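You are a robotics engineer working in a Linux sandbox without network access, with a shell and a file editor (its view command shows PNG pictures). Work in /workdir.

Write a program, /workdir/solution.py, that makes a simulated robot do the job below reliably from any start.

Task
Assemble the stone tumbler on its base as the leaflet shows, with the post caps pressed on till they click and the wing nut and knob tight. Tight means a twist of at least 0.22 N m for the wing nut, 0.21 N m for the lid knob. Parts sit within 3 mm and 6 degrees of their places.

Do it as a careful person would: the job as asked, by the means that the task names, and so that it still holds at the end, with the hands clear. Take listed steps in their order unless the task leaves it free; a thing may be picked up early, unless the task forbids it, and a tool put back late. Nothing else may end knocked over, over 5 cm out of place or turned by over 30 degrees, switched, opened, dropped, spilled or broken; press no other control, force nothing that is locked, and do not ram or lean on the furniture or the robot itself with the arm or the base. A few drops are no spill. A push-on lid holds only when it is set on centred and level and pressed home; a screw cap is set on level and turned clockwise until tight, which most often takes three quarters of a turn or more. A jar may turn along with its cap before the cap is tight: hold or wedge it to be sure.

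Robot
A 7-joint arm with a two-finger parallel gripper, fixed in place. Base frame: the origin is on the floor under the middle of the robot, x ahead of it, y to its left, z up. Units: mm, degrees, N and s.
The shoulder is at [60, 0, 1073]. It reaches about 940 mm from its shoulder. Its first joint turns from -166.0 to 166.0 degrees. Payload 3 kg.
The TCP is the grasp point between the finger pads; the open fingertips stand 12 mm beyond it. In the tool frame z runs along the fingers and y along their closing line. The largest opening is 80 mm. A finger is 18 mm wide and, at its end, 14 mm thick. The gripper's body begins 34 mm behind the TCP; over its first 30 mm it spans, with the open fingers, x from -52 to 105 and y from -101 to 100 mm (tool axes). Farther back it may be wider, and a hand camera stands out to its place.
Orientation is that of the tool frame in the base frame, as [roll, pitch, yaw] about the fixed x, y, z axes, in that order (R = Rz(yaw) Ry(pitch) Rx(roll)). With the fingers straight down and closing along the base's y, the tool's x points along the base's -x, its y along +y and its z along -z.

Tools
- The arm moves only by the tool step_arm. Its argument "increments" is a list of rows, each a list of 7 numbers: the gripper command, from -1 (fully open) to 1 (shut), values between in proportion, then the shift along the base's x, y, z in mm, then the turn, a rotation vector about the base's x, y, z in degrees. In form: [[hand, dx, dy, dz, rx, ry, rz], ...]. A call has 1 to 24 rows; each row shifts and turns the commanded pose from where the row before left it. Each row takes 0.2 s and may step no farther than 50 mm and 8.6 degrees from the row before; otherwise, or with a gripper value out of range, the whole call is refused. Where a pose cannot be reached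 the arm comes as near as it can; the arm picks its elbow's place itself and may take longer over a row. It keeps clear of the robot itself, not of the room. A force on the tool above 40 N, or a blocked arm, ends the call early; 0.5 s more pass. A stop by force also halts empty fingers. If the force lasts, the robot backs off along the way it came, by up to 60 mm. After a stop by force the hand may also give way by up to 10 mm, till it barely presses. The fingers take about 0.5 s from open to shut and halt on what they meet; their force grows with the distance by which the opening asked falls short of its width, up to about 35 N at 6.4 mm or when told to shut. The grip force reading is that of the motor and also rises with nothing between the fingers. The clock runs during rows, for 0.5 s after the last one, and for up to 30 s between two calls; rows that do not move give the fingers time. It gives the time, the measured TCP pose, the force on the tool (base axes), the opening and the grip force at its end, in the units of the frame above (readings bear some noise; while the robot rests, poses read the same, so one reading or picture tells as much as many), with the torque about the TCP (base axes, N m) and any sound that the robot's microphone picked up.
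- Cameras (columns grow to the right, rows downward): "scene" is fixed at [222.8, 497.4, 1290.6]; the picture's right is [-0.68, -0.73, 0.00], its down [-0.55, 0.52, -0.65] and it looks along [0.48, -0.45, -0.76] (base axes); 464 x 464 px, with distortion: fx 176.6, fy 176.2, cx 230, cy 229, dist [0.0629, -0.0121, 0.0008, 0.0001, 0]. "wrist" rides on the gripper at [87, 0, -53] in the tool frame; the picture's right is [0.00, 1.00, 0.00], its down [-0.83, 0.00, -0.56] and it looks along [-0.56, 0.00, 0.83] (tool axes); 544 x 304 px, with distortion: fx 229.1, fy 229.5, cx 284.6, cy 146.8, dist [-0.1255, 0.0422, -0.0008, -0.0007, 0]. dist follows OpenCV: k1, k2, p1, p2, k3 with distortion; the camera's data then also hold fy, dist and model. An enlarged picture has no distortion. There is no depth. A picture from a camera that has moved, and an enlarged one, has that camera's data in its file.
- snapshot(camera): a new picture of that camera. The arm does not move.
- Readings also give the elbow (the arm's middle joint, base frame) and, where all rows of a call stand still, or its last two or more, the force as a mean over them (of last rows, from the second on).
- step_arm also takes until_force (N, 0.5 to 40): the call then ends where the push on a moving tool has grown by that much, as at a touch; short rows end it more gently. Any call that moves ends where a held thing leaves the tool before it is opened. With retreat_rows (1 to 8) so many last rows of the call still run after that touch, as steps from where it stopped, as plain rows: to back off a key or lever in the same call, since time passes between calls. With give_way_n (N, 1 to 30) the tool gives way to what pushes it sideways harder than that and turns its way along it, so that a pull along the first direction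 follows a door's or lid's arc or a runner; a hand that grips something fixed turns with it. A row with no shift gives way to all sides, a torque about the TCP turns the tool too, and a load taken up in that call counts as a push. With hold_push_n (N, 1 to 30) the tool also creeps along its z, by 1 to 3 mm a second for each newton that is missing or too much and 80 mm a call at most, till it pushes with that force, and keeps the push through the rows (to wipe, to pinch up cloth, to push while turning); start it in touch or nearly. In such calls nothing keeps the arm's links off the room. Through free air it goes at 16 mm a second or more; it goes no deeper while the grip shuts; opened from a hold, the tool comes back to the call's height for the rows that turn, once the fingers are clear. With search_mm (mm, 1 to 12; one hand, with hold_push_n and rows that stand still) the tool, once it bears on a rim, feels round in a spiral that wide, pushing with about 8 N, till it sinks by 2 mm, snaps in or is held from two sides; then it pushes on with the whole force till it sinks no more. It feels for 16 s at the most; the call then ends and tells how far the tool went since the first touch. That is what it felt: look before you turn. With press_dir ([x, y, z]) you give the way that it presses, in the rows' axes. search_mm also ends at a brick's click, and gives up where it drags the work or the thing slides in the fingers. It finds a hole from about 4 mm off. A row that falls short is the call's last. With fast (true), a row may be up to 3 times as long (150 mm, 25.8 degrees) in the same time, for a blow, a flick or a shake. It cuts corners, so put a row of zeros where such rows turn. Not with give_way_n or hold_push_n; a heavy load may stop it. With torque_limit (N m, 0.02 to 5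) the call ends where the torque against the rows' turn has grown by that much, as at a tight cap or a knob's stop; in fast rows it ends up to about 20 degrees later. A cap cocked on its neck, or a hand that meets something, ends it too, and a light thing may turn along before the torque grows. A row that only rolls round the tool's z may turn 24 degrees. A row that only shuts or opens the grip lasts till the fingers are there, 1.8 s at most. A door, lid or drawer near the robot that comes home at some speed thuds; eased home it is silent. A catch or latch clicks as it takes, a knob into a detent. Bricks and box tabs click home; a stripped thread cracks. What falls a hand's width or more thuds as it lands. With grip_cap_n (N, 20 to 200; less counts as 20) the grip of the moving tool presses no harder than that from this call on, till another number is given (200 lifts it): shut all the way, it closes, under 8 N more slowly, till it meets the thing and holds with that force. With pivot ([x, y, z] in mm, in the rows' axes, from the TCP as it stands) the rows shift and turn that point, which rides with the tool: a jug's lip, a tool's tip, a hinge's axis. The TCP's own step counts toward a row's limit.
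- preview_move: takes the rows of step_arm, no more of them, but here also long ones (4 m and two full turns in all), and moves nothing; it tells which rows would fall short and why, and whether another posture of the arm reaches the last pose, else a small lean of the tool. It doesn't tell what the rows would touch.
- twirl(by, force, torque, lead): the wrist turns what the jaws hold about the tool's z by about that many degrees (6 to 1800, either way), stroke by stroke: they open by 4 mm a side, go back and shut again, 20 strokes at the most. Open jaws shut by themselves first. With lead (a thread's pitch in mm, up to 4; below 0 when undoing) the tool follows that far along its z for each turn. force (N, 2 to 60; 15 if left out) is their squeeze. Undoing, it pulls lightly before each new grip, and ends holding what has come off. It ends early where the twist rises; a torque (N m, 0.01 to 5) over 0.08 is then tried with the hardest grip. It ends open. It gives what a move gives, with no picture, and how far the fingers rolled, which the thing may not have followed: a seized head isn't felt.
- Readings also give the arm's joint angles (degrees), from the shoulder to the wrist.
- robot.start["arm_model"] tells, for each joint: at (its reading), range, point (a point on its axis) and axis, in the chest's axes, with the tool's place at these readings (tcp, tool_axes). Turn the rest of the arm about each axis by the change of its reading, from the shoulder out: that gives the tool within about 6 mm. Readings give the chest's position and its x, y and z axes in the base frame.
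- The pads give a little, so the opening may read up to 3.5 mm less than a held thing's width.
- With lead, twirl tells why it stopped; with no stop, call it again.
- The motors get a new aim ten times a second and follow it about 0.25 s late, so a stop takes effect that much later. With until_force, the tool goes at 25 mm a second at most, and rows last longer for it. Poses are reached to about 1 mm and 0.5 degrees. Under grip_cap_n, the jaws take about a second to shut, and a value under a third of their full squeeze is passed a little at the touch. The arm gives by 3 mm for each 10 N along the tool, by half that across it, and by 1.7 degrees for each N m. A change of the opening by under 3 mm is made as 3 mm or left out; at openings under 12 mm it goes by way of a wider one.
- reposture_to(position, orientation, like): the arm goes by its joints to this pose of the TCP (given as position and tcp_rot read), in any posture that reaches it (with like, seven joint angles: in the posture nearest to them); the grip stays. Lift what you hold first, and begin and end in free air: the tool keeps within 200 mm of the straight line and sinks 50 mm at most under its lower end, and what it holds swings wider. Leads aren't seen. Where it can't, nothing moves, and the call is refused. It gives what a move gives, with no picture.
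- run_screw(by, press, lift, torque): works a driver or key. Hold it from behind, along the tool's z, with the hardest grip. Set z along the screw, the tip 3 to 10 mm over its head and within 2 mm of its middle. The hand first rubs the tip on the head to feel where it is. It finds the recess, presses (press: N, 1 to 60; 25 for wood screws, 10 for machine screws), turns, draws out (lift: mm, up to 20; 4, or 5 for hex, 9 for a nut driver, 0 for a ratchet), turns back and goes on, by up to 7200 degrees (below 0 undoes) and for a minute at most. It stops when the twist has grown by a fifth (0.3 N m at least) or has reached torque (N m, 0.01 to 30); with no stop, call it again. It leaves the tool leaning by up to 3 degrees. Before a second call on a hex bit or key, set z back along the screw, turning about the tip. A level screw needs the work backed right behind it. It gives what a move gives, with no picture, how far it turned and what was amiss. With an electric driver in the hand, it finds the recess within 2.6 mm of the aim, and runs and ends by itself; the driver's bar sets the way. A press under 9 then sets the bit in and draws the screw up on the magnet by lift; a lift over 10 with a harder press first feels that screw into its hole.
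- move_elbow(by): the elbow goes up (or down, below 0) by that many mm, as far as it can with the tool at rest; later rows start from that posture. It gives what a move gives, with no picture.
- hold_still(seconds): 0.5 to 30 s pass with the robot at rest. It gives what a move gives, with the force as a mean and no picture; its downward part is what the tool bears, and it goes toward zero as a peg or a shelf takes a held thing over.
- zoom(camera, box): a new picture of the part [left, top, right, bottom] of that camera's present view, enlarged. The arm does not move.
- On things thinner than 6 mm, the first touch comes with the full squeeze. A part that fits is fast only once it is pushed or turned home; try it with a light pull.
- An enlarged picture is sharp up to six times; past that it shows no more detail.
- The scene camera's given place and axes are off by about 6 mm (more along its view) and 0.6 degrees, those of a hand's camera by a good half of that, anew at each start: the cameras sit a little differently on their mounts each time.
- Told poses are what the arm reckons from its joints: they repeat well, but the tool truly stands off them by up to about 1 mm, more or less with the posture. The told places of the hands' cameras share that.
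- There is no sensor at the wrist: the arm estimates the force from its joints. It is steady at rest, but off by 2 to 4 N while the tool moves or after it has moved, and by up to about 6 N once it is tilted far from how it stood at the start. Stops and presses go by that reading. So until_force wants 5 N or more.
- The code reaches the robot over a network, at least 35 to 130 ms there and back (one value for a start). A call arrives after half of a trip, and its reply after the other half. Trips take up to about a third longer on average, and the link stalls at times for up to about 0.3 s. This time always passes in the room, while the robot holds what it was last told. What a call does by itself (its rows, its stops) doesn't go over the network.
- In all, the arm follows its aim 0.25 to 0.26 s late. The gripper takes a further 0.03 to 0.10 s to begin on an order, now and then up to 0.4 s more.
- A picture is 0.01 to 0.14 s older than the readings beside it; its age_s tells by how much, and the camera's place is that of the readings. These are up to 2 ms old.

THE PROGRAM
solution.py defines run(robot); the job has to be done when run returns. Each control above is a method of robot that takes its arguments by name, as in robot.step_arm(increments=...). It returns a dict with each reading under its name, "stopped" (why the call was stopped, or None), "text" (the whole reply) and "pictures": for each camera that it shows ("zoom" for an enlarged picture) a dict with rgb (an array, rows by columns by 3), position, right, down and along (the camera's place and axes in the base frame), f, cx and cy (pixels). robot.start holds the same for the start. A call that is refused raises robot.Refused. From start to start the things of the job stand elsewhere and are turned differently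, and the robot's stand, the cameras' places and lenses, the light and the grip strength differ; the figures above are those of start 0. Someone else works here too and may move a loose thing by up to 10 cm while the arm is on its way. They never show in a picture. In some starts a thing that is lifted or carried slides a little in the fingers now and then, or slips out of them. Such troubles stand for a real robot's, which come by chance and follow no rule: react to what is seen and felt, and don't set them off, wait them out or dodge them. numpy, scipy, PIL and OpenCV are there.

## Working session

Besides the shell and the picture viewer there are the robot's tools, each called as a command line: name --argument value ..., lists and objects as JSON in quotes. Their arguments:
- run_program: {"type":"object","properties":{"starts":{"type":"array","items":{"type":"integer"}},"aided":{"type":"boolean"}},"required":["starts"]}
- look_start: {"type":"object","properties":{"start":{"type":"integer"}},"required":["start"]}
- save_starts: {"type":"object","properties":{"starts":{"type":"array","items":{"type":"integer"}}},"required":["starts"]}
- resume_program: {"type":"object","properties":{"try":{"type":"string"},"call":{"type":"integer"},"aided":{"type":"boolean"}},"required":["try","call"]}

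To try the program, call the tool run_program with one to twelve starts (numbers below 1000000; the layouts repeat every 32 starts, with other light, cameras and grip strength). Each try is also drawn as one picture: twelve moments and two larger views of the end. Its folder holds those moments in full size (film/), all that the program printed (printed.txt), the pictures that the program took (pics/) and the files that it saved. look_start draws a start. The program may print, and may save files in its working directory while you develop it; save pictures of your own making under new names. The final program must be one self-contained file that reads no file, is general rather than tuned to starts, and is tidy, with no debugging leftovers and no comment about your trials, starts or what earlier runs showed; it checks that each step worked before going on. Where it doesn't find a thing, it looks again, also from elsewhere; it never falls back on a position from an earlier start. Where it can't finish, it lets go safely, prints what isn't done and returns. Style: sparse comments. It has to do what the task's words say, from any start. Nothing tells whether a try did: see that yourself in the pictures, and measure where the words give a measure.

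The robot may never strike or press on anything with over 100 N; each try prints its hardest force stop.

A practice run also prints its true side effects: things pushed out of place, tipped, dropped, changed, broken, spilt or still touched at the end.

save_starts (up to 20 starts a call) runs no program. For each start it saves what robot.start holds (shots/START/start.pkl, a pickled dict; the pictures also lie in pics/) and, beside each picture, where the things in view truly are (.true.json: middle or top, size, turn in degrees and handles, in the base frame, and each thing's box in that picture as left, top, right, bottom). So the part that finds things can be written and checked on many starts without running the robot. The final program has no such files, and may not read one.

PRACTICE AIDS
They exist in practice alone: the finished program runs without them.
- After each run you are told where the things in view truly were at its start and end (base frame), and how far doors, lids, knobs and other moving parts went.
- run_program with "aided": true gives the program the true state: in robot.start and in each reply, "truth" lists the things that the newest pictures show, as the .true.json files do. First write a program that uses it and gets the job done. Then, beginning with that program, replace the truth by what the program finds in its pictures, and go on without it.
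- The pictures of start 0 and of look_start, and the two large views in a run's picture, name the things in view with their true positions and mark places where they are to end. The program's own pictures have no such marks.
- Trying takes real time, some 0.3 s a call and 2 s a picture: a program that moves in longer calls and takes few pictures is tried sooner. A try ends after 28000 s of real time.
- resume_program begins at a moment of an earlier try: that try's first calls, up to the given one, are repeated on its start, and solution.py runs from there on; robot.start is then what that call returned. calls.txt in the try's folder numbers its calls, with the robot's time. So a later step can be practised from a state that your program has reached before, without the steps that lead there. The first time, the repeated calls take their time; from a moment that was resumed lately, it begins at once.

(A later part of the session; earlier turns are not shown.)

```bash
cd /workdir && ls && cat build.sh && cat p1_geom.py
```

```text
__pycache__
bases.py
build.sh
collect.py
core.py
data
dbg.py
dev.py
exp.py
lay.py
load.py
m1.py
m2.py
m3.py
m4.py
m5.py
m6.py
meas.py
mont.py
ov.py
p1_geom.py
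p2_vision.py
p3_arm.py
p4_find.py
p5_plan.py
pics
runs
shots
solution.py
start0
t1.py
t10.py
t11.py
t2.py
t3.py
t4.py
t5.py
t6.py
t7.py
t8.py
t9.py
v.png
v1.png
cd /workdir; cat p1_geom.py p2_vision.py p3_arm.py $(ls p[4-9]_*.py 2>/dev/null) > core.py
"""Assembles the stone tumbler: finds the parts by their outlines and stacks them in the leaflet's order."""
from functools import cache, cached_property, reduce
from itertools import product
from typing import NamedTuple

import cv2
import numpy as np
from scipy.optimize import least_squares
from scipy.spatial import ConvexHull, KDTree
from scipy.spatial.transform import Rotation

TABLE = 730.0
SHOULDER = np.array([60.0, 0.0, 1073.0])


class Trouble(Exception):
    """A step did not work."""


# ---------------------------------------------------------------- poses (4 x 4; mm, degrees)

def twist(move=(0, 0, 0), turn=(0, 0, 0)):
    pose = np.eye(4)
    pose[:3, :3] = Rotation.from_rotvec(turn, degrees=True).as_matrix()
    pose[:3, 3] = move
    return pose


def untwist(pose):
    return np.r_[pose[:3, 3], Rotation.from_matrix(pose[:3, :3]).as_rotvec(degrees=True)]


def frame(x=0.0, y=0.0, z=0.0, yaw=0.0):
    return twist((x, y, z), (0, 0, yaw))


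def apply(pose, points):
    return np.asarray(points, float) @ pose[:3, :3].T + pose[:3, 3]


def inv(pose):
    return np.linalg.inv(pose)


def unit(v):
    return v / np.maximum(np.linalg.norm(v, axis=-1, keepdims=True), 1e-9)


def wrap(angle, period=360.0):
    return (angle + period / 2) % period - period / 2


def heading(v):
    return np.degrees(np.arctan2(v[..., 1], v[..., 0]))


def azimuth(point):
    return heading(np.asarray(point)[..., :2] - SHOULDER[:2])


def lean_of(pose):
    return np.degrees(np.arccos(np.clip(pose[2, 2], -1, 1)))


def apart(a, b):
    return np.linalg.norm(a[:2, 3] - b[:2, 3])


def span(reach, step):
    return np.arange(-int(reach / step), int(reach / step) + 1) * float(step)


DOWN = np.diag([-1.0, 1.0, -1.0, 1.0])


def hand_pose(point, yaw, tilt=0.0):
    """Fingers down; at yaw 0 the camera is on the -x side, and a positive tilt raises it."""
    return frame(*point, yaw) @ DOWN @ twist(turn=(0, tilt, 0))


def yaw_of(tool):
    r = tool @ DOWN
    return np.degrees(np.arctan2(r[..., 1, 0] - r[..., 0, 1], r[..., 0, 0] + r[..., 1, 1]))


# ---------------------------------------------------------------- shapes

class Lathe:
    """A solid of revolution; the profile runs anticlockwise in (r, z)."""

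    def __init__(self, profile, at=(0, 0, 0), creases=True):
        self.profile = np.array(profile, float)
        self.at = np.r_[at, 0.0][:3]
        self.run = np.roll(self.profile, -1, 0) - self.profile
        self.normal = unit(self.run[:, ::-1] * (1, -1))
        self.sharp = creases & ((self.normal * np.roll(self.normal, 1, 0)).sum(1) < 0.85)
        size = (self.profile.max(0) * 10 + 12).astype(int)
        mask = np.zeros(size[::-1], np.uint8)
        cv2.fillPoly(mask, [np.round(self.profile * 10 + (0, 5)).astype(np.int32)], 1)
        self.mask = cv2.erode(mask, np.ones((5, 5))) > 0

    def contains(self, points):
        p = points - self.at
        col = np.minimum(np.hypot(p[..., 0], p[..., 1]) * 10 + 0.5, self.mask.shape[1] - 1)
        row = np.clip(p[..., 2] * 10 + 5.5, 0, self.mask.shape[0] - 1)
        return self.mask[row.astype(int), col.astype(int)]

    def skin(self, step):
        rings = np.vstack([np.linspace(p, p + d, int(np.hypot(*d) / step) + 2) for p, d in zip(self.profile, self.run)])
        return np.vstack([circle(r, z, n=int(2 * np.pi * r / step) + 1) for r, z in rings]) + self.at

    def edges(self, eye, step):
        eye = eye - self.at
        rho, toward = np.hypot(eye[0], eye[1]) + 1e-6, np.arctan2(eye[1], eye[0])
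        for i, ((r, z), (dr, dz), (nr, nz)) in enumerate(zip(self.profile, self.run, self.normal)):
            if r > 0:
                a = np.linspace(0, 2 * np.pi, max(12, int(2 * np.pi * r / step)), endpoint=False)
                front = [n[0] * (rho * np.cos(a - toward) - r) + n[1] * (eye[2] - z) > 0
                         for n in self.normal[[i - 1, i]]]
                a = a[front[0] | front[1] if self.sharp[i] else front[0] ^ front[1]]
                yield (self.at + np.c_[r * np.cos(a), r * np.sin(a), z + 0 * a],
                       np.c_[-np.sin(a), np.cos(a), 0 * a])
            if nr > 0.05 and abs(r + nz / nr * (z - eye[2])) < rho:
                side = np.arccos((r + nz / nr * (z - eye[2])) / rho)
                for a in (toward - side, toward + side):
                    out = np.array([np.cos(a), np.sin(a), 0])
                    start = self.at + r * out + (0, 0, z)
                    yield along(start, start + dr * out + (0, 0, dz), step)


class Hull:
    """The convex hull of some points."""

    def __init__(self, points):
        hull = ConvexHull(points)
        self.corners = hull.points[hull.vertices]
        self.planes = np.unique(hull.equations.round(4), axis=0)
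        self.lines = []
        for f, others in enumerate(hull.neighbors):
            for k, g in enumerate(others):
                normals = hull.equations[[f, g], :3]
                if f < g and normals[0] @ normals[1] < 0.9999:
                    self.lines.append((*hull.points[np.delete(hull.simplices[f], k)], normals))

    def contains(self, points):
        return (points @ self.planes[:, :3].T + self.planes[:, 3]).max(-1) < -0.15

    def skin(self, step):
        axes = [np.linspace(a, b, int((b - a) / step) + 2) for a, b in zip(self.corners.min(0), self.corners.max(0))]
        points = np.stack(np.meshgrid(*axes), -1).reshape(-1, 3)
        depth = reduce(np.maximum, (points @ plane[:3] + plane[3] for plane in self.planes))
        points = points[np.abs(depth) < step / 2]
        beyond = points @ self.planes[:, :3].T + self.planes[:, 3]
        faces = points - beyond.max(1, keepdims=True) * self.planes[beyond.argmax(1), :3]
        return np.vstack([faces, self.corners, *(along(a, b, step)[0] for a, b, _ in self.lines)])

    def edges(self, eye, step):
        for a, b, normals in self.lines:
            front = normals @ (eye - a) > 0
            if front[0] != front[1] or (front[0] and normals[0] @ normals[1] < 0.92):
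                yield along(a, b, step)


class Opening:
    """Something cut out of a solid; only its rim is drawn."""

    def __init__(self, solid, rim):
        self.contains, self.rim = solid.contains, np.array(rim, float)

    def edges(self, eye, step):
        for a, b in zip(self.rim, np.roll(self.rim, 1, 0)):
            yield along(a, b, min(step, np.linalg.norm(b - a)))


def along(a, b, step):
    n = int(np.linalg.norm(b - a) / step + 0.5)
    return a + (np.arange(n)[:, None] + 0.5) / max(n, 1) * (b - a), np.tile(unit(b - a), (n, 1))


class Shape:
    def __init__(self, solids, openings=()):
        self.solids, self.openings = solids, openings

    def contains(self, points):
        inside = np.any([s.contains(points) for s in self.solids], 0)
        for opening in self.openings:
            inside &= ~opening.contains(points)
        return inside

    @cache
    def skin(self, step):
        return np.vstack([s.skin(step) for s in self.solids])

    def edges(self, eye, step):
        pieces = [e for s in (*self.solids, *self.openings) for e in s.edges(eye, step)]
        return np.vstack([p for p, _ in pieces]), np.vstack([t for _, t in pieces])


def square(half, z):
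    return [(half, half, z), (-half, half, z), (-half, -half, z), (half, -half, z)]


def circle(r, z, at=(0, 0), n=16):
    a = np.arange(n) * 2 * np.pi / n
    return np.c_[at[0] + r * np.cos(a), at[1] + r * np.sin(a), z + 0 * a]


def box(xs, ys, zs):
    return Hull(list(product(xs, ys, zs)))


def ring(outer, inner, height, bevel=0.7):
    return Lathe([(inner, 0), (outer - bevel, 0), (outer, bevel), (outer, height - bevel),
                  (outer - bevel, height), (inner, height)])


def rounded_block(half, height, r):
    arc = np.radians([0, 22.5, 45, 67.5, 90])
    ball = [(np.cos(a) * np.cos(b), np.sin(a) * np.cos(b), np.sin(b)) for a in arc for b in arc]
    corner = np.array(ball) * r + (half - r, half - r, height / 2 - r)
    return Hull(np.vstack([corner * s for s in product((1, -1), repeat=3)]) + (0, 0, height / 2))


POSTS = [p[:2] for p in square(50, 0)]
POST_TOP, SHAFT_TOP, ROD_TOP, THREAD_TOP = 103.0, 68.0, 129.0, 72.0
WING = [(8, 2), (14, 2), (22, 9), (21, 18.8), (15, 18.8), (8, 12)]
ROD = [(0, 4), (6.8, 4), (6.8, 51), (4.8, 53), (4.8, 70.5), (2.4, 72.5), (2.4, 114), (2.5, 114),
       (2.5, 127.5), (1.4, ROD_TOP), (0, ROD_TOP)]

SHAPES = {
    'base': Shape([rounded_block(75, 50, 5), Hull(square(5, 50) + square(5, 65) + square(3.5, SHAFT_TOP))] +
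                  [Lathe([(0, 50), (4, 50), (4, 100), (2.5, POST_TOP), (0, POST_TOP)], p) for p in POSTS]),
    'spring': Shape([Lathe([(6.3, 0.5), (8.2, 0.5), (9, 2), (9, 32), (8.2, 33.5), (6.3, 33.5)], creases=False)]),
    'coupling': Shape([Hull(square(13.85, 0) + square(13.85, 32.9))],
                      [Opening(Hull(square(5.9, -1) + square(5.9, 34)), square(5.6, 33))]),
    'platform': Shape([Hull(square(65.9, 0) + square(65.9, 4)), Lathe(ROD)],
                      [Opening(Lathe([(0, 0), (5.3, 0), (5.3, 5), (0, 5)], p), circle(5.1, 4, p)) for p in POSTS]),
    'cap': Shape([Lathe([(0, 0), (8.9, 0), (8.9, 17), (8.2, 18.8), (6.5, 20), (0, 20)], creases=False)]),
    'cushion': Shape([ring(27, 7.65, 10)]),
    'bowl': Shape([Lathe([(7.4, 0), (40, 0), (58, 14), (69, 32), (73.6, 52), (73.6, 75), (69.7, 75), (69.7, 52),
                          (65, 33), (55, 17), (38, 4), (27, 4), (15, 40), (7.4, 40)])]),
    'spacer': Shape([ring(14, 5.5, 10)]),
    'nut': Shape([ring(9.6, 5.25, 12)] + [Hull([(s * r, y, z) for r, z in WING for y in (-2, 2)]) for s in (1, -1)]),
    'lid': Shape([Lathe([(3.4, 0), (69, 0), (69, 6), (75, 6), (75, 10), (18, 10), (18, 28), (3.4, 28)])]),
    'washer': Shape([ring(12, 3.5, 10)]),
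    'knob': Shape([Lathe([(0, 0), (15.5, 0), (15.5, 11), (15, 15.3), (14.2, 17), (12.5, 18), (0, 18)], creases=False)]),
}


@cache
def finger_shape(gap):
    solids = []
    for s in (1, -1):
        y = gap / 2
        solids.append(box((-9.5, 9.5), (s * (y - 0.5), s * (y + 15)), (-7, 12.7)))
        solids.append(Hull([(x, s * (y + dy), z) for x in (-11, 11) for dy, z in
                            ((6, -6), (16, -5), (27, -24), (27, -42), (8, -42), (9, -24))]))
    return Shape(solids)
```

```bash
cd /workdir && cat p2_vision.py p3_arm.py
```

```text
# ---------------------------------------------------------------- pictures

class View:
    """A picture with its camera; `hidden_by` lists the (shape, pose) pairs that ride with the camera."""

    def __init__(self, picture, mount=np.eye(4), hidden_by=()):
        u, _, v = np.linalg.svd(np.c_[picture['right'], picture['down'], picture['along']])
        self.told = np.r_[np.c_[u @ v, picture['position']], [[0, 0, 0, 1]]]
        self.pose = self.told @ mount
        self.focal = np.array([picture['f'], picture.get('fy', picture['f'])])
        self.centre = np.array([picture['cx'], picture['cy']])
        self.dist = np.array(picture.get('dist', np.zeros(5)), float)
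        self.rgb = np.asarray(picture['rgb'])
        self.size = np.array(self.rgb.shape[1::-1])
        self.hidden_by = list(hidden_by)

    @property
    def eye(self):
        return self.pose[:3, 3]

    def project(self, points):
        q = (points - self.eye) @ self.pose[:3, :3]
        xy = q[..., :2] / np.maximum(q[..., 2:], 1e-3)
        if self.dist.any():
            k1, k2, p1, p2, k3 = self.dist
            x, y = np.clip(xy[..., 0], -2.5, 2.5), np.clip(xy[..., 1], -2.5, 2.5)
            r = x * x + y * y
            gain = 1 + r * (k1 + r * (k2 + r * k3))
            xy = np.where((r < 5)[..., None], np.stack([x * gain + 2 * p1 * x * y + p2 * (r + 2 * x * x),
                                                        y * gain + p1 * (r + 2 * y * y) + 2 * p2 * x * y], -1), 99)
        return self.centre + self.focal * xy

    def within(self, uv, margin=3):
        return ((uv >= margin) & (uv < self.size - 1 - margin)).all(-1)

    def scale(self, point):
        """Pixels per mm at that point."""
        return self.focal[0] / max((point - self.eye) @ self.pose[:3, 2], 20)

    @cached_property
    def tones(self):
        """Log brightness, red against green, and green against blue."""
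        r, g, b = cv2.split(np.log(cv2.GaussianBlur(self.rgb.astype(np.float32), (0, 0), 0.8) + 8))
        return cv2.merge([(r + g + b) / 3, r - g, g - b])

    @cached_property
    def clear(self):
        """1 where the fingers don't hide the scene, else 0."""
        mask = np.ones(self.rgb.shape[:2], np.float32)
        for shape, pose in self.hidden_by:
            for solid in shape.solids:
                corners = self.project(apply(pose, solid.corners)).round().astype(np.int32)
                cv2.fillConvexPoly(mask, cv2.convexHull(corners), 0)
        return mask


def sample(image, uv):
    uv = uv.astype(np.float32)
    return cv2.remap(image, uv[..., 0], uv[..., 1], cv2.INTER_LINEAR, borderMode=cv2.BORDER_REPLICATE)


def slopes(tones, blur=0.0):
    """Gradients as complex numbers, in units of what bare surfaces show."""
    if blur > 0.3:
        tones = cv2.GaussianBlur(tones, (0, 0), blur)
    g = cv2.Scharr(tones, cv2.CV_32F, 1, 0) + 1j * cv2.Scharr(tones, cv2.CV_32F, 0, 1)
    size = np.linalg.norm(g[::3, ::3], axis=-1)
    return g / (2.5 * np.median(size[size > 0]) + 0.01)


def edge_field(tones, blur=0.0):
    """Edge direction as a doubled angle, of length 0 (no edge) to 1."""
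    g = slopes(tones, blur)
    return (g * g).sum(-1) / ((np.abs(g) ** 2).sum(-1) + 1)


RAY_STEPS = np.r_[0.5, 1, 1.6, 2.3, np.arange(3, 30, 1.5), np.arange(30, 150, 3)]


def in_sight(points, eye, blockers):
    rays = points[:, None] + unit(eye - points)[:, None] * RAY_STEPS[:, None]
    seen = np.ones(len(points), bool)
    for shape, pose in blockers:
        seen[seen] = ~shape.contains(apply(inv(pose), rays[seen])).any(1)
    return seen


def outline(shape, pose, view, blockers=(), count=300):
    """Points and directions (base frame) of the edges that this view should show."""
    eye = apply(inv(pose), view.eye)
    length = 3.0 * view.within(view.project(apply(pose, shape.edges(eye, 3.0)[0]))).sum()
    step = max(length / count, 1.5 / view.scale(pose[:3, 3]))
    points, tangents = shape.edges(eye, step)
    points, tangents = apply(pose, points), tangents @ pose[:3, :3].T
    keep = view.within(view.project(points))
    keep[keep] = in_sight(points[keep], view.eye, [(shape, pose), *view.hidden_by, *blockers])
    return points[keep], tangents[keep]


def best_match(shape, poses, views, blockers=(), step=1.0):
    """The pose whose outline lies best on the pictures' edges; the poses lie about `step` mm apart."""
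    poses = np.array(poses)
    middle = poses[len(poses) // 2]
    scores, total = np.zeros(len(poses)), 1
    for view in views:
        points, tangents = outline(shape, middle, view, blockers, 200)
        if len(points) < 10:
            continue
        field = edge_field(view.tones, 0.45 * step * view.scale(points.mean(0)))
        field = cv2.merge([field.real, field.imag])
        ends = [apply(inv(middle), p) for p in (points, points + 0.1 * tangents)]
        a, b = (view.project(p @ poses[:, :3, :3].transpose(0, 2, 1) + poses[:, None, :3, 3]) for p in ends)
        t, f = unit(b - a), sample(field, a)
        agree = f[..., 0] * (t[..., 1] ** 2 - t[..., 0] ** 2) - 2 * f[..., 1] * t[..., 0] * t[..., 1]
        scores += (agree * view.within(a)).sum(1)
        total += len(points)
    return poses[scores.argmax()], scores.max() / total


def edge_candidates(view, points, tangents, reach):
    """Edges across each outline point: their offsets (px), their strengths, and the outline's normals."""
    uv = view.project(points)
    t = unit(view.project(points + 0.1 * tangents) - uv)
    normals = t[:, ::-1] * (1, -1)
    s = span(reach + 1, 0.5)
    g = slopes(view.tones)
    line = uv[:, None] + s[:, None] * normals[:, None]
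    across = sum(sample(part, line + k * t[:, None]) * normals[:, None, axis, None]
                 for axis, part in enumerate((g.real.copy(), g.imag.copy())) for k in (-2, 0, 2))
    size = np.linalg.norm(across, axis=-1) / 3
    a, b, c = size[:, :-2], size[:, 1:-1], size[:, 2:]
    offsets = s[1:-1] + 0.25 * np.clip((a - c) / np.minimum(a - 2 * b + c, -1e-6), -2, 2)
    return offsets, ((b > a) & (b >= c)) * b * b / (b * b + 1), normals


class Fit:
    """Pulls a shape's outline onto the edges in some views.

    The pose may shift and turn in the axes of `about`, by roughly `freedom` (three mm, three degrees).
    `quality` is the share of the outline that then lies on an edge.
    """

    def __init__(self, shape, pose, views, freedom, about=None, blockers=(), reach=1.5, count=500):
        about = pose if about is None else about
        prior = np.diag(1 / np.maximum(freedom, 1e-4) ** 2)
        nudges = [about @ twist(e[:3], e[3:]) @ inv(about) for e in 0.01 * np.eye(6)]
        self.pose, self.quality, self.information, self.points = pose, 0.0, prior, 0
        x = np.zeros(6)
        for width in (reach, reach / 2, reach / 4):
            rows = []
            for view in views:
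                points, tangents = outline(shape, self.pose, view, blockers, count)
                if len(points) >= 10:
                    px = max(width * view.scale(points.mean(0)), 1.5)
                    offsets, strengths, normals = edge_candidates(view, points, tangents, 2 * px)
                    uv = view.project(points)
                    rates = np.array([((view.project(apply(n, points)) - uv) * normals).sum(1) for n in nudges]).T * 100
                    rows.append((offsets, strengths, rates, px))
            if not rows:
                return
            dx = np.zeros(6)
            for shrink in np.repeat([0.7, 0.5, 0.35], 4):
                self.information, pull = prior.copy(), -prior @ x
                for offsets, strengths, rates, px in rows:
                    sigma = max(shrink * px, 0.7)
                    w = strengths * np.exp(-0.5 * ((offsets - (rates @ dx)[:, None]) / sigma) ** 2)
                    mass = w.sum(1)
                    weight = mass / (mass + 0.3) / (4 * sigma ** 2)
                    self.information += (rates.T * weight) @ rates
                    pull += (rates.T * weight) @ ((w * offsets).sum(1) / (mass + 1e-9))
                dx = np.linalg.solve(self.information, pull)
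            x += dx
            self.pose = about @ twist(x[:3], x[3:]) @ inv(about) @ pose
        hits = np.concatenate([(s * np.exp(-0.5 * ((o - (r @ dx)[:, None]) / max(1.0, 0.6 * px)) ** 2)).max(1)
                               for o, s, r, px in rows])
        self.quality, self.points = hits.mean(), len(hits)


# ---------------------------------------------------------------- the arm

YAW_RANGE = (-108.0, 198.0)


def unwound(yaw, point):
    """The yaw, counted so that the last joint stays within its travel at that point."""
    middle = azimuth(point) + np.mean(YAW_RANGE)
    return middle + wrap(yaw - middle)


def raised(pose, dz):
    return frame(z=dz) @ pose


class Arm:
    def __init__(self, robot):
        self.robot, self.grip, self.mount = robot, -1.0, np.eye(4)
        self.read(robot.start)
        self.aim = self.pose
        self.lens = robot.start['pictures']['wrist']
        self.bracket = inv(self.pose) @ View(self.lens).told

    def read(self, reply):
        self.reply = reply
        self.pose = twist(reply['position'], Rotation.from_euler('xyz', reply['tcp_rot'], degrees=True).as_rotvec(degrees=True))
        self.gap = reply['finger_gap']
        self.force = np.array(reply.get('mean force', reply['ft_force']))
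        self.joints = np.array(reply['joint angles'])
        self.stopped = reply['stopped'] or next((key for key in reply if key.startswith('out of reach')), None)
        return reply

    @property
    def point(self):
        return self.pose[:3, 3]

    def follow(self, poses, rest=1, **options):
        """Commands these poses, one per row. False if the arm stopped on the way."""
        poses = list(poses)
        poses += [poses[-1] if poses else self.aim] * rest
        for first in range(0, len(poses), 24):
            rows = []
            for pose in poses[first:first + 24]:
                turn = untwist(pose @ inv(self.aim))[3:]
                rows.append([self.grip, *map(float, pose[:3, 3] - self.aim[:3, 3]), *map(float, turn)])
                self.aim = pose
            self.read(self.robot.step_arm(increments=rows, **options))
            if self.stopped:
                self.aim = self.pose
                return False
        return True

    def line(self, start, goal, step=35.0, turn_step=7.0):
        """Poses along a straight line, the yaw going the way that the last joint allows."""
        yaws = [unwound(yaw_of(p), p[:3, 3]) for p in (start, goal)]
        leans = [untwist(frame(yaw=-y) @ p @ DOWN)[3:] for y, p in zip(yaws, (start, goal))]
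        turn = abs(yaws[1] - yaws[0]) + np.linalg.norm(leans[1] - leans[0])
        n = int(np.ceil(max(np.linalg.norm(goal[:3, 3] - start[:3, 3]) / step, turn / turn_step, 0.01)))
        shares = np.arange(1, n + 1) / n
        if n > 2 and step > 10:
            shares = np.r_[0.4 / n, shares[:-1], 1 - 0.4 / n, 1]
        return [frame(*((1 - s) * start[:3, 3] + s * goal[:3, 3]), (1 - s) * yaws[0] + s * yaws[1])
                @ twist(turn=(1 - s) * leans[0] + s * leans[1]) @ DOWN for s in shares]

    def move(self, *goals, step=35.0, rest=2, **options):
        poses = []
        for goal in goals:
            poses += self.line(poses[-1] if poses else self.aim, goal, step)
        return self.follow(poses, rest, **options)

    def settle(self, goal, tolerance=0.25):
        """Takes out what friction leaves between the tool and the goal."""
        for _ in range(4):
            error = goal[:3, 3] - self.point
            turn = untwist(goal @ inv(self.pose))[3:]
            if np.linalg.norm(error[:2]) < tolerance and abs(error[2]) < 2 * tolerance and np.abs(turn).max() < 0.3:
                break
            aim = twist(turn=0.6 * turn) @ self.aim
            aim[:3, 3] = self.aim[:3, 3] + 0.8 * error
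            if not self.move(aim, rest=1):
                break

    def open_to(self, gap, **options):
        self.grip = float(np.clip(1 - gap / 40, -1, 1))
        self.follow([], 3, **options)

    def camera(self, tool=None):
        return (self.pose if tool is None else tool) @ self.bracket @ self.mount

    def view(self, picture):
        view = View(picture, self.mount)
        view.tool = view.told @ inv(self.bracket)
        view.hidden_by = [(finger_shape(round(self.gap)), view.tool)]
        return view

    def snapshot(self):
        return self.view(self.robot.snapshot(camera='wrist')['pictures']['wrist'])

    def zoom(self, points):
        """An enlarged picture that holds these points."""
        view = View(self.lens)
        view.pose = self.camera()
        uv = np.clip(view.project(np.asarray(points)), 0, view.size)
        half = np.maximum((uv.max(0) - uv.min(0)) / 2, view.size / 12)
        middle = np.clip((uv.max(0) + uv.min(0)) / 2, half, view.size - half)
        reply = self.robot.zoom(camera='wrist', box=[float(v) for v in (*(middle - half), *(middle + half))])
        return self.view(reply['pictures']['zoom'])
```

```bash
cd /workdir && cat p4_find.py
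```

```text
# ---------------------------------------------------------------- finding things

class Look(NamedTuple):
    """How a kind of thing is told: a top face (height, inner and outer radius) and its tone against the table."""
    face: tuple
    tone: tuple
    spread: tuple
    period: float = 0


LOOKS = {
    'base': Look((47, 15, 65), (-0.3, -0.1, -0.1), (0.5, 0.05, 0.05), 90),
    'spring': Look((32, 5, 9), (-0.1, 0.1, 0.42), (0.45, 0.08, 0.18)),
    'coupling': Look((33, 8, 13), (0, 0.67, 0.07), (0.45, 0.25, 0.12), 90),
    'platform': Look((4, 20, 60), (0.3, -0.02, -0.01), (1.0, 0.06, 0.08), 90),
    'cap': Look((19, 0, 7), (-0.55, -0.03, -0.03), (0.28, 0.06, 0.06)),
    'cushion': Look((10, 10, 25), (-0.55, -0.04, -0.03), (0.25, 0.06, 0.06)),
    'bowl': Look((75, 20, 72), (-0.6, -0.36, -0.45), (0.6, 0.15, 0.18)),
    'spacer': Look((10, 7, 13), (0.2, -0.02, -0.02), (0.6, 0.06, 0.08)),
    'nut': Look((12, 6, 9), (-0.1, 0.11, 0.38), (0.45, 0.08, 0.18), 180),
    'lid': Look((10, 25, 70), (0, 0.15, 0.73), (0.4, 0.08, 0.25)),
    'washer': Look((10, 5, 11), (0.4, -0.01, 0.02), (0.22, 0.06, 0.06)),
    'knob': Look((17, 0, 13), (-0.2, 0.7, 0.06), (0.45, 0.25, 0.12)),
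}


def likeness(look, contrast):
    return np.exp(-0.5 * (((contrast - look.tone) / look.spread) ** 2).sum(-1))


@cache
def stencil(kind, yaw, step):
    """The outline of the top face, as weights for an edge field."""
    points, tangents = SHAPES[kind].edges(np.array([0.01, 0.02, 1e4]), step / 2)
    keep = np.abs(points[:, 2] - LOOKS[kind].face[0]) < 8
    turn = np.exp(1j * np.radians(yaw))
    cells, tangents = (turn * (v[keep, 0] + 1j * v[keep, 1]) for v in (points / step, tangents))
    n = int(np.abs(cells).max()) + 2
    weights = np.zeros((2 * n + 1, 2 * n + 1), np.complex64)
    np.add.at(weights, (np.round(cells.imag).astype(int) + n, np.round(cells.real).astype(int) + n), -tangents ** 2)
    return weights / len(cells)


def ground_tone(tones, size):
    middle, gain = np.median(tones[::4, ::4], (0, 1)), np.float32([60, 250, 250])
    coarse = np.clip((tones[::2, ::2] - middle) * gain + 128.5, 0, 255).astype(np.uint8)
    coarse = cv2.medianBlur(coarse, int(size / 4) * 2 + 1).astype(np.float32)
    return cv2.resize((coarse - 128) / gain + middle, tones.shape[1::-1])


def likely_places(kind, views, middle, reach, count):
    """Poses within `reach` (along x and y) of `middle` where the top face seems to show."""
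    look = LOOKS[kind]
    z, inner, outer = look.face
    step = 1.25 if outer < 20 else 2.0 if outer < 50 else 3.0
    x, y = np.meshgrid(span(reach[0] + 2 * outer, step), span(reach[1] + 2 * outer, step))
    face = apply(middle, np.stack([x, y, z + 0 * x], -1))
    r = np.hypot(*np.meshgrid(span(outer, step), span(outer, step)))
    patch = np.float32((r >= inner) & (r <= outer))
    yaws = np.arange(0, look.period, 240 / outer if outer > 20 else 15) if look.period else [0]
    field, colour, weights = 0, 0, 0.1
    for view in views:
        uv = view.project(face)
        tones = sample(view.tones, uv)
        weight = sample(view.clear, uv) * view.within(uv) * (0.05 + unit(view.eye - face)[..., 2] ** 6)
        like = likeness(look, tones - ground_tone(tones, (5 * outer + 20) / step))
        field = field + weight * edge_field(tones, 0.7)
        colour, weights = colour + weight * like, weights + weight
    edges = np.array([sum(cv2.filter2D(np.float32(part(field / weights)), -1, part(stencil(kind, yaw, step)).copy())
                          for part in (np.real, np.imag)) for yaw in yaws])
    score = (edges.max(0) + 0.05) * cv2.filter2D(colour / weights, -1, patch / patch.sum())
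    score[(np.abs(x) > reach[0]) | (np.abs(y) > reach[1])] = 0
    places = []
    while len(places) < count and score.max() > 0.02:
        i = np.unravel_index(score.argmax(), score.shape)
        places.append((middle @ frame(x[i], y[i], 0, yaws[edges[:, i[0], i[1]].argmax()]), score[i]))
        score[np.hypot(x - x[i], y - y[i]) < 1.2 * outer + 5] = 0
    return places


def around(pose, reach, step, yaws=(0,), lifts=(0,)):
    return [pose @ frame(x, y, z, yaw) for x in span(reach, step) for y in span(reach, step)
            for z in lifts for yaw in yaws]


def colour_match(kind, pose, views, blockers=()):
    look = LOOKS[kind]
    z, inner, outer = look.face
    face = apply(pose, np.vstack([circle(r, z + 1) for r in np.linspace(inner + 0.5, outer - 0.5, 3)]))
    ground = apply(pose, np.vstack([circle(outer * k + 10, z, n=30) for k in (1.2, 1.8, 2.4)]))
    likes = []
    for view in views:
        uv = view.project(face[in_sight(face, view.eye, [*view.hidden_by, *blockers])])
        tones = [sample(view.tones, p[None, view.within(p)])[0] for p in (uv, view.project(ground)) if view.within(p).sum() > 10]
        if len(tones) == 2:
            likes.append(likeness(look, np.median(tones[0], 0) - np.median(tones[1], 0)))
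    return np.mean(likes) if likes else 0.0


def identify(kind, pose, views, blockers=(), reach=2.5, step=1.25):
    """The best pose near this one for a thing that stands on the table, and how well the views bear it out."""
    shape, look = SHAPES[kind], LOOKS[kind]
    views = [v for v in views if v.within(v.project(apply(pose, (0, 0, look.face[0]))))]
    views = sorted(views, key=lambda v: -unit(v.eye - pose[:3, 3])[2])[:4]
    turn = np.degrees(step / (look.face[2] + 6))
    yaws = span(max(2.1 * turn, 2), turn) if look.period else (0,)
    pose, score = best_match(shape, around(pose, reach, step, yaws), views, blockers, step)
    return pose, score, colour_match(kind, pose, views, blockers)


def calibrate(views, base):
    """The hand camera's true mounting and the base's pose that best explain these views of the base."""
    mount, shape = np.eye(4), SHAPES['base']
    for first in (True, False):
        sightings = []
        for view in views:
            view.pose = view.told @ mount
            pose = best_match(shape, around(base, 9, 1.5, (-1.5, 0, 1.5), (-4, 0, 4)), [view], step=1.5)[0] if first else base
            fit = Fit(shape, pose, [view], (8, 8, 8, 2, 2, 3), reach=2.0 if first else 1.0, count=900)
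            spread = np.linalg.inv(fit.information) + np.diag([0.15, 0.15, 0.3, 0.1, 0.1, 0.05]) ** 2
            sightings.append((inv(fit.pose) @ view.pose, view.told, np.linalg.cholesky(np.linalg.inv(spread)).T))

        def misfit(x):
            errors = [weight @ untwist(seen @ inv(told @ twist(x[:3], x[3:6])) @ frame(*x[6:]))
                      for seen, told, weight in sightings]
            return np.r_[np.concatenate(errors), x[:3] / 5, x[3:6] / 0.6, (x[8] - TABLE) / 1.0]

        result = least_squares(misfit, np.r_[untwist(mount), base[:3, 3], heading(base[:2, 0])], loss='soft_l1')
        mount, base = twist(result.x[:3], result.x[3:6]), frame(*result.x[6:])
        print('cal', result.x, np.abs(result.fun).max(), np.sqrt((result.fun ** 2).mean()))
    return mount, base
```

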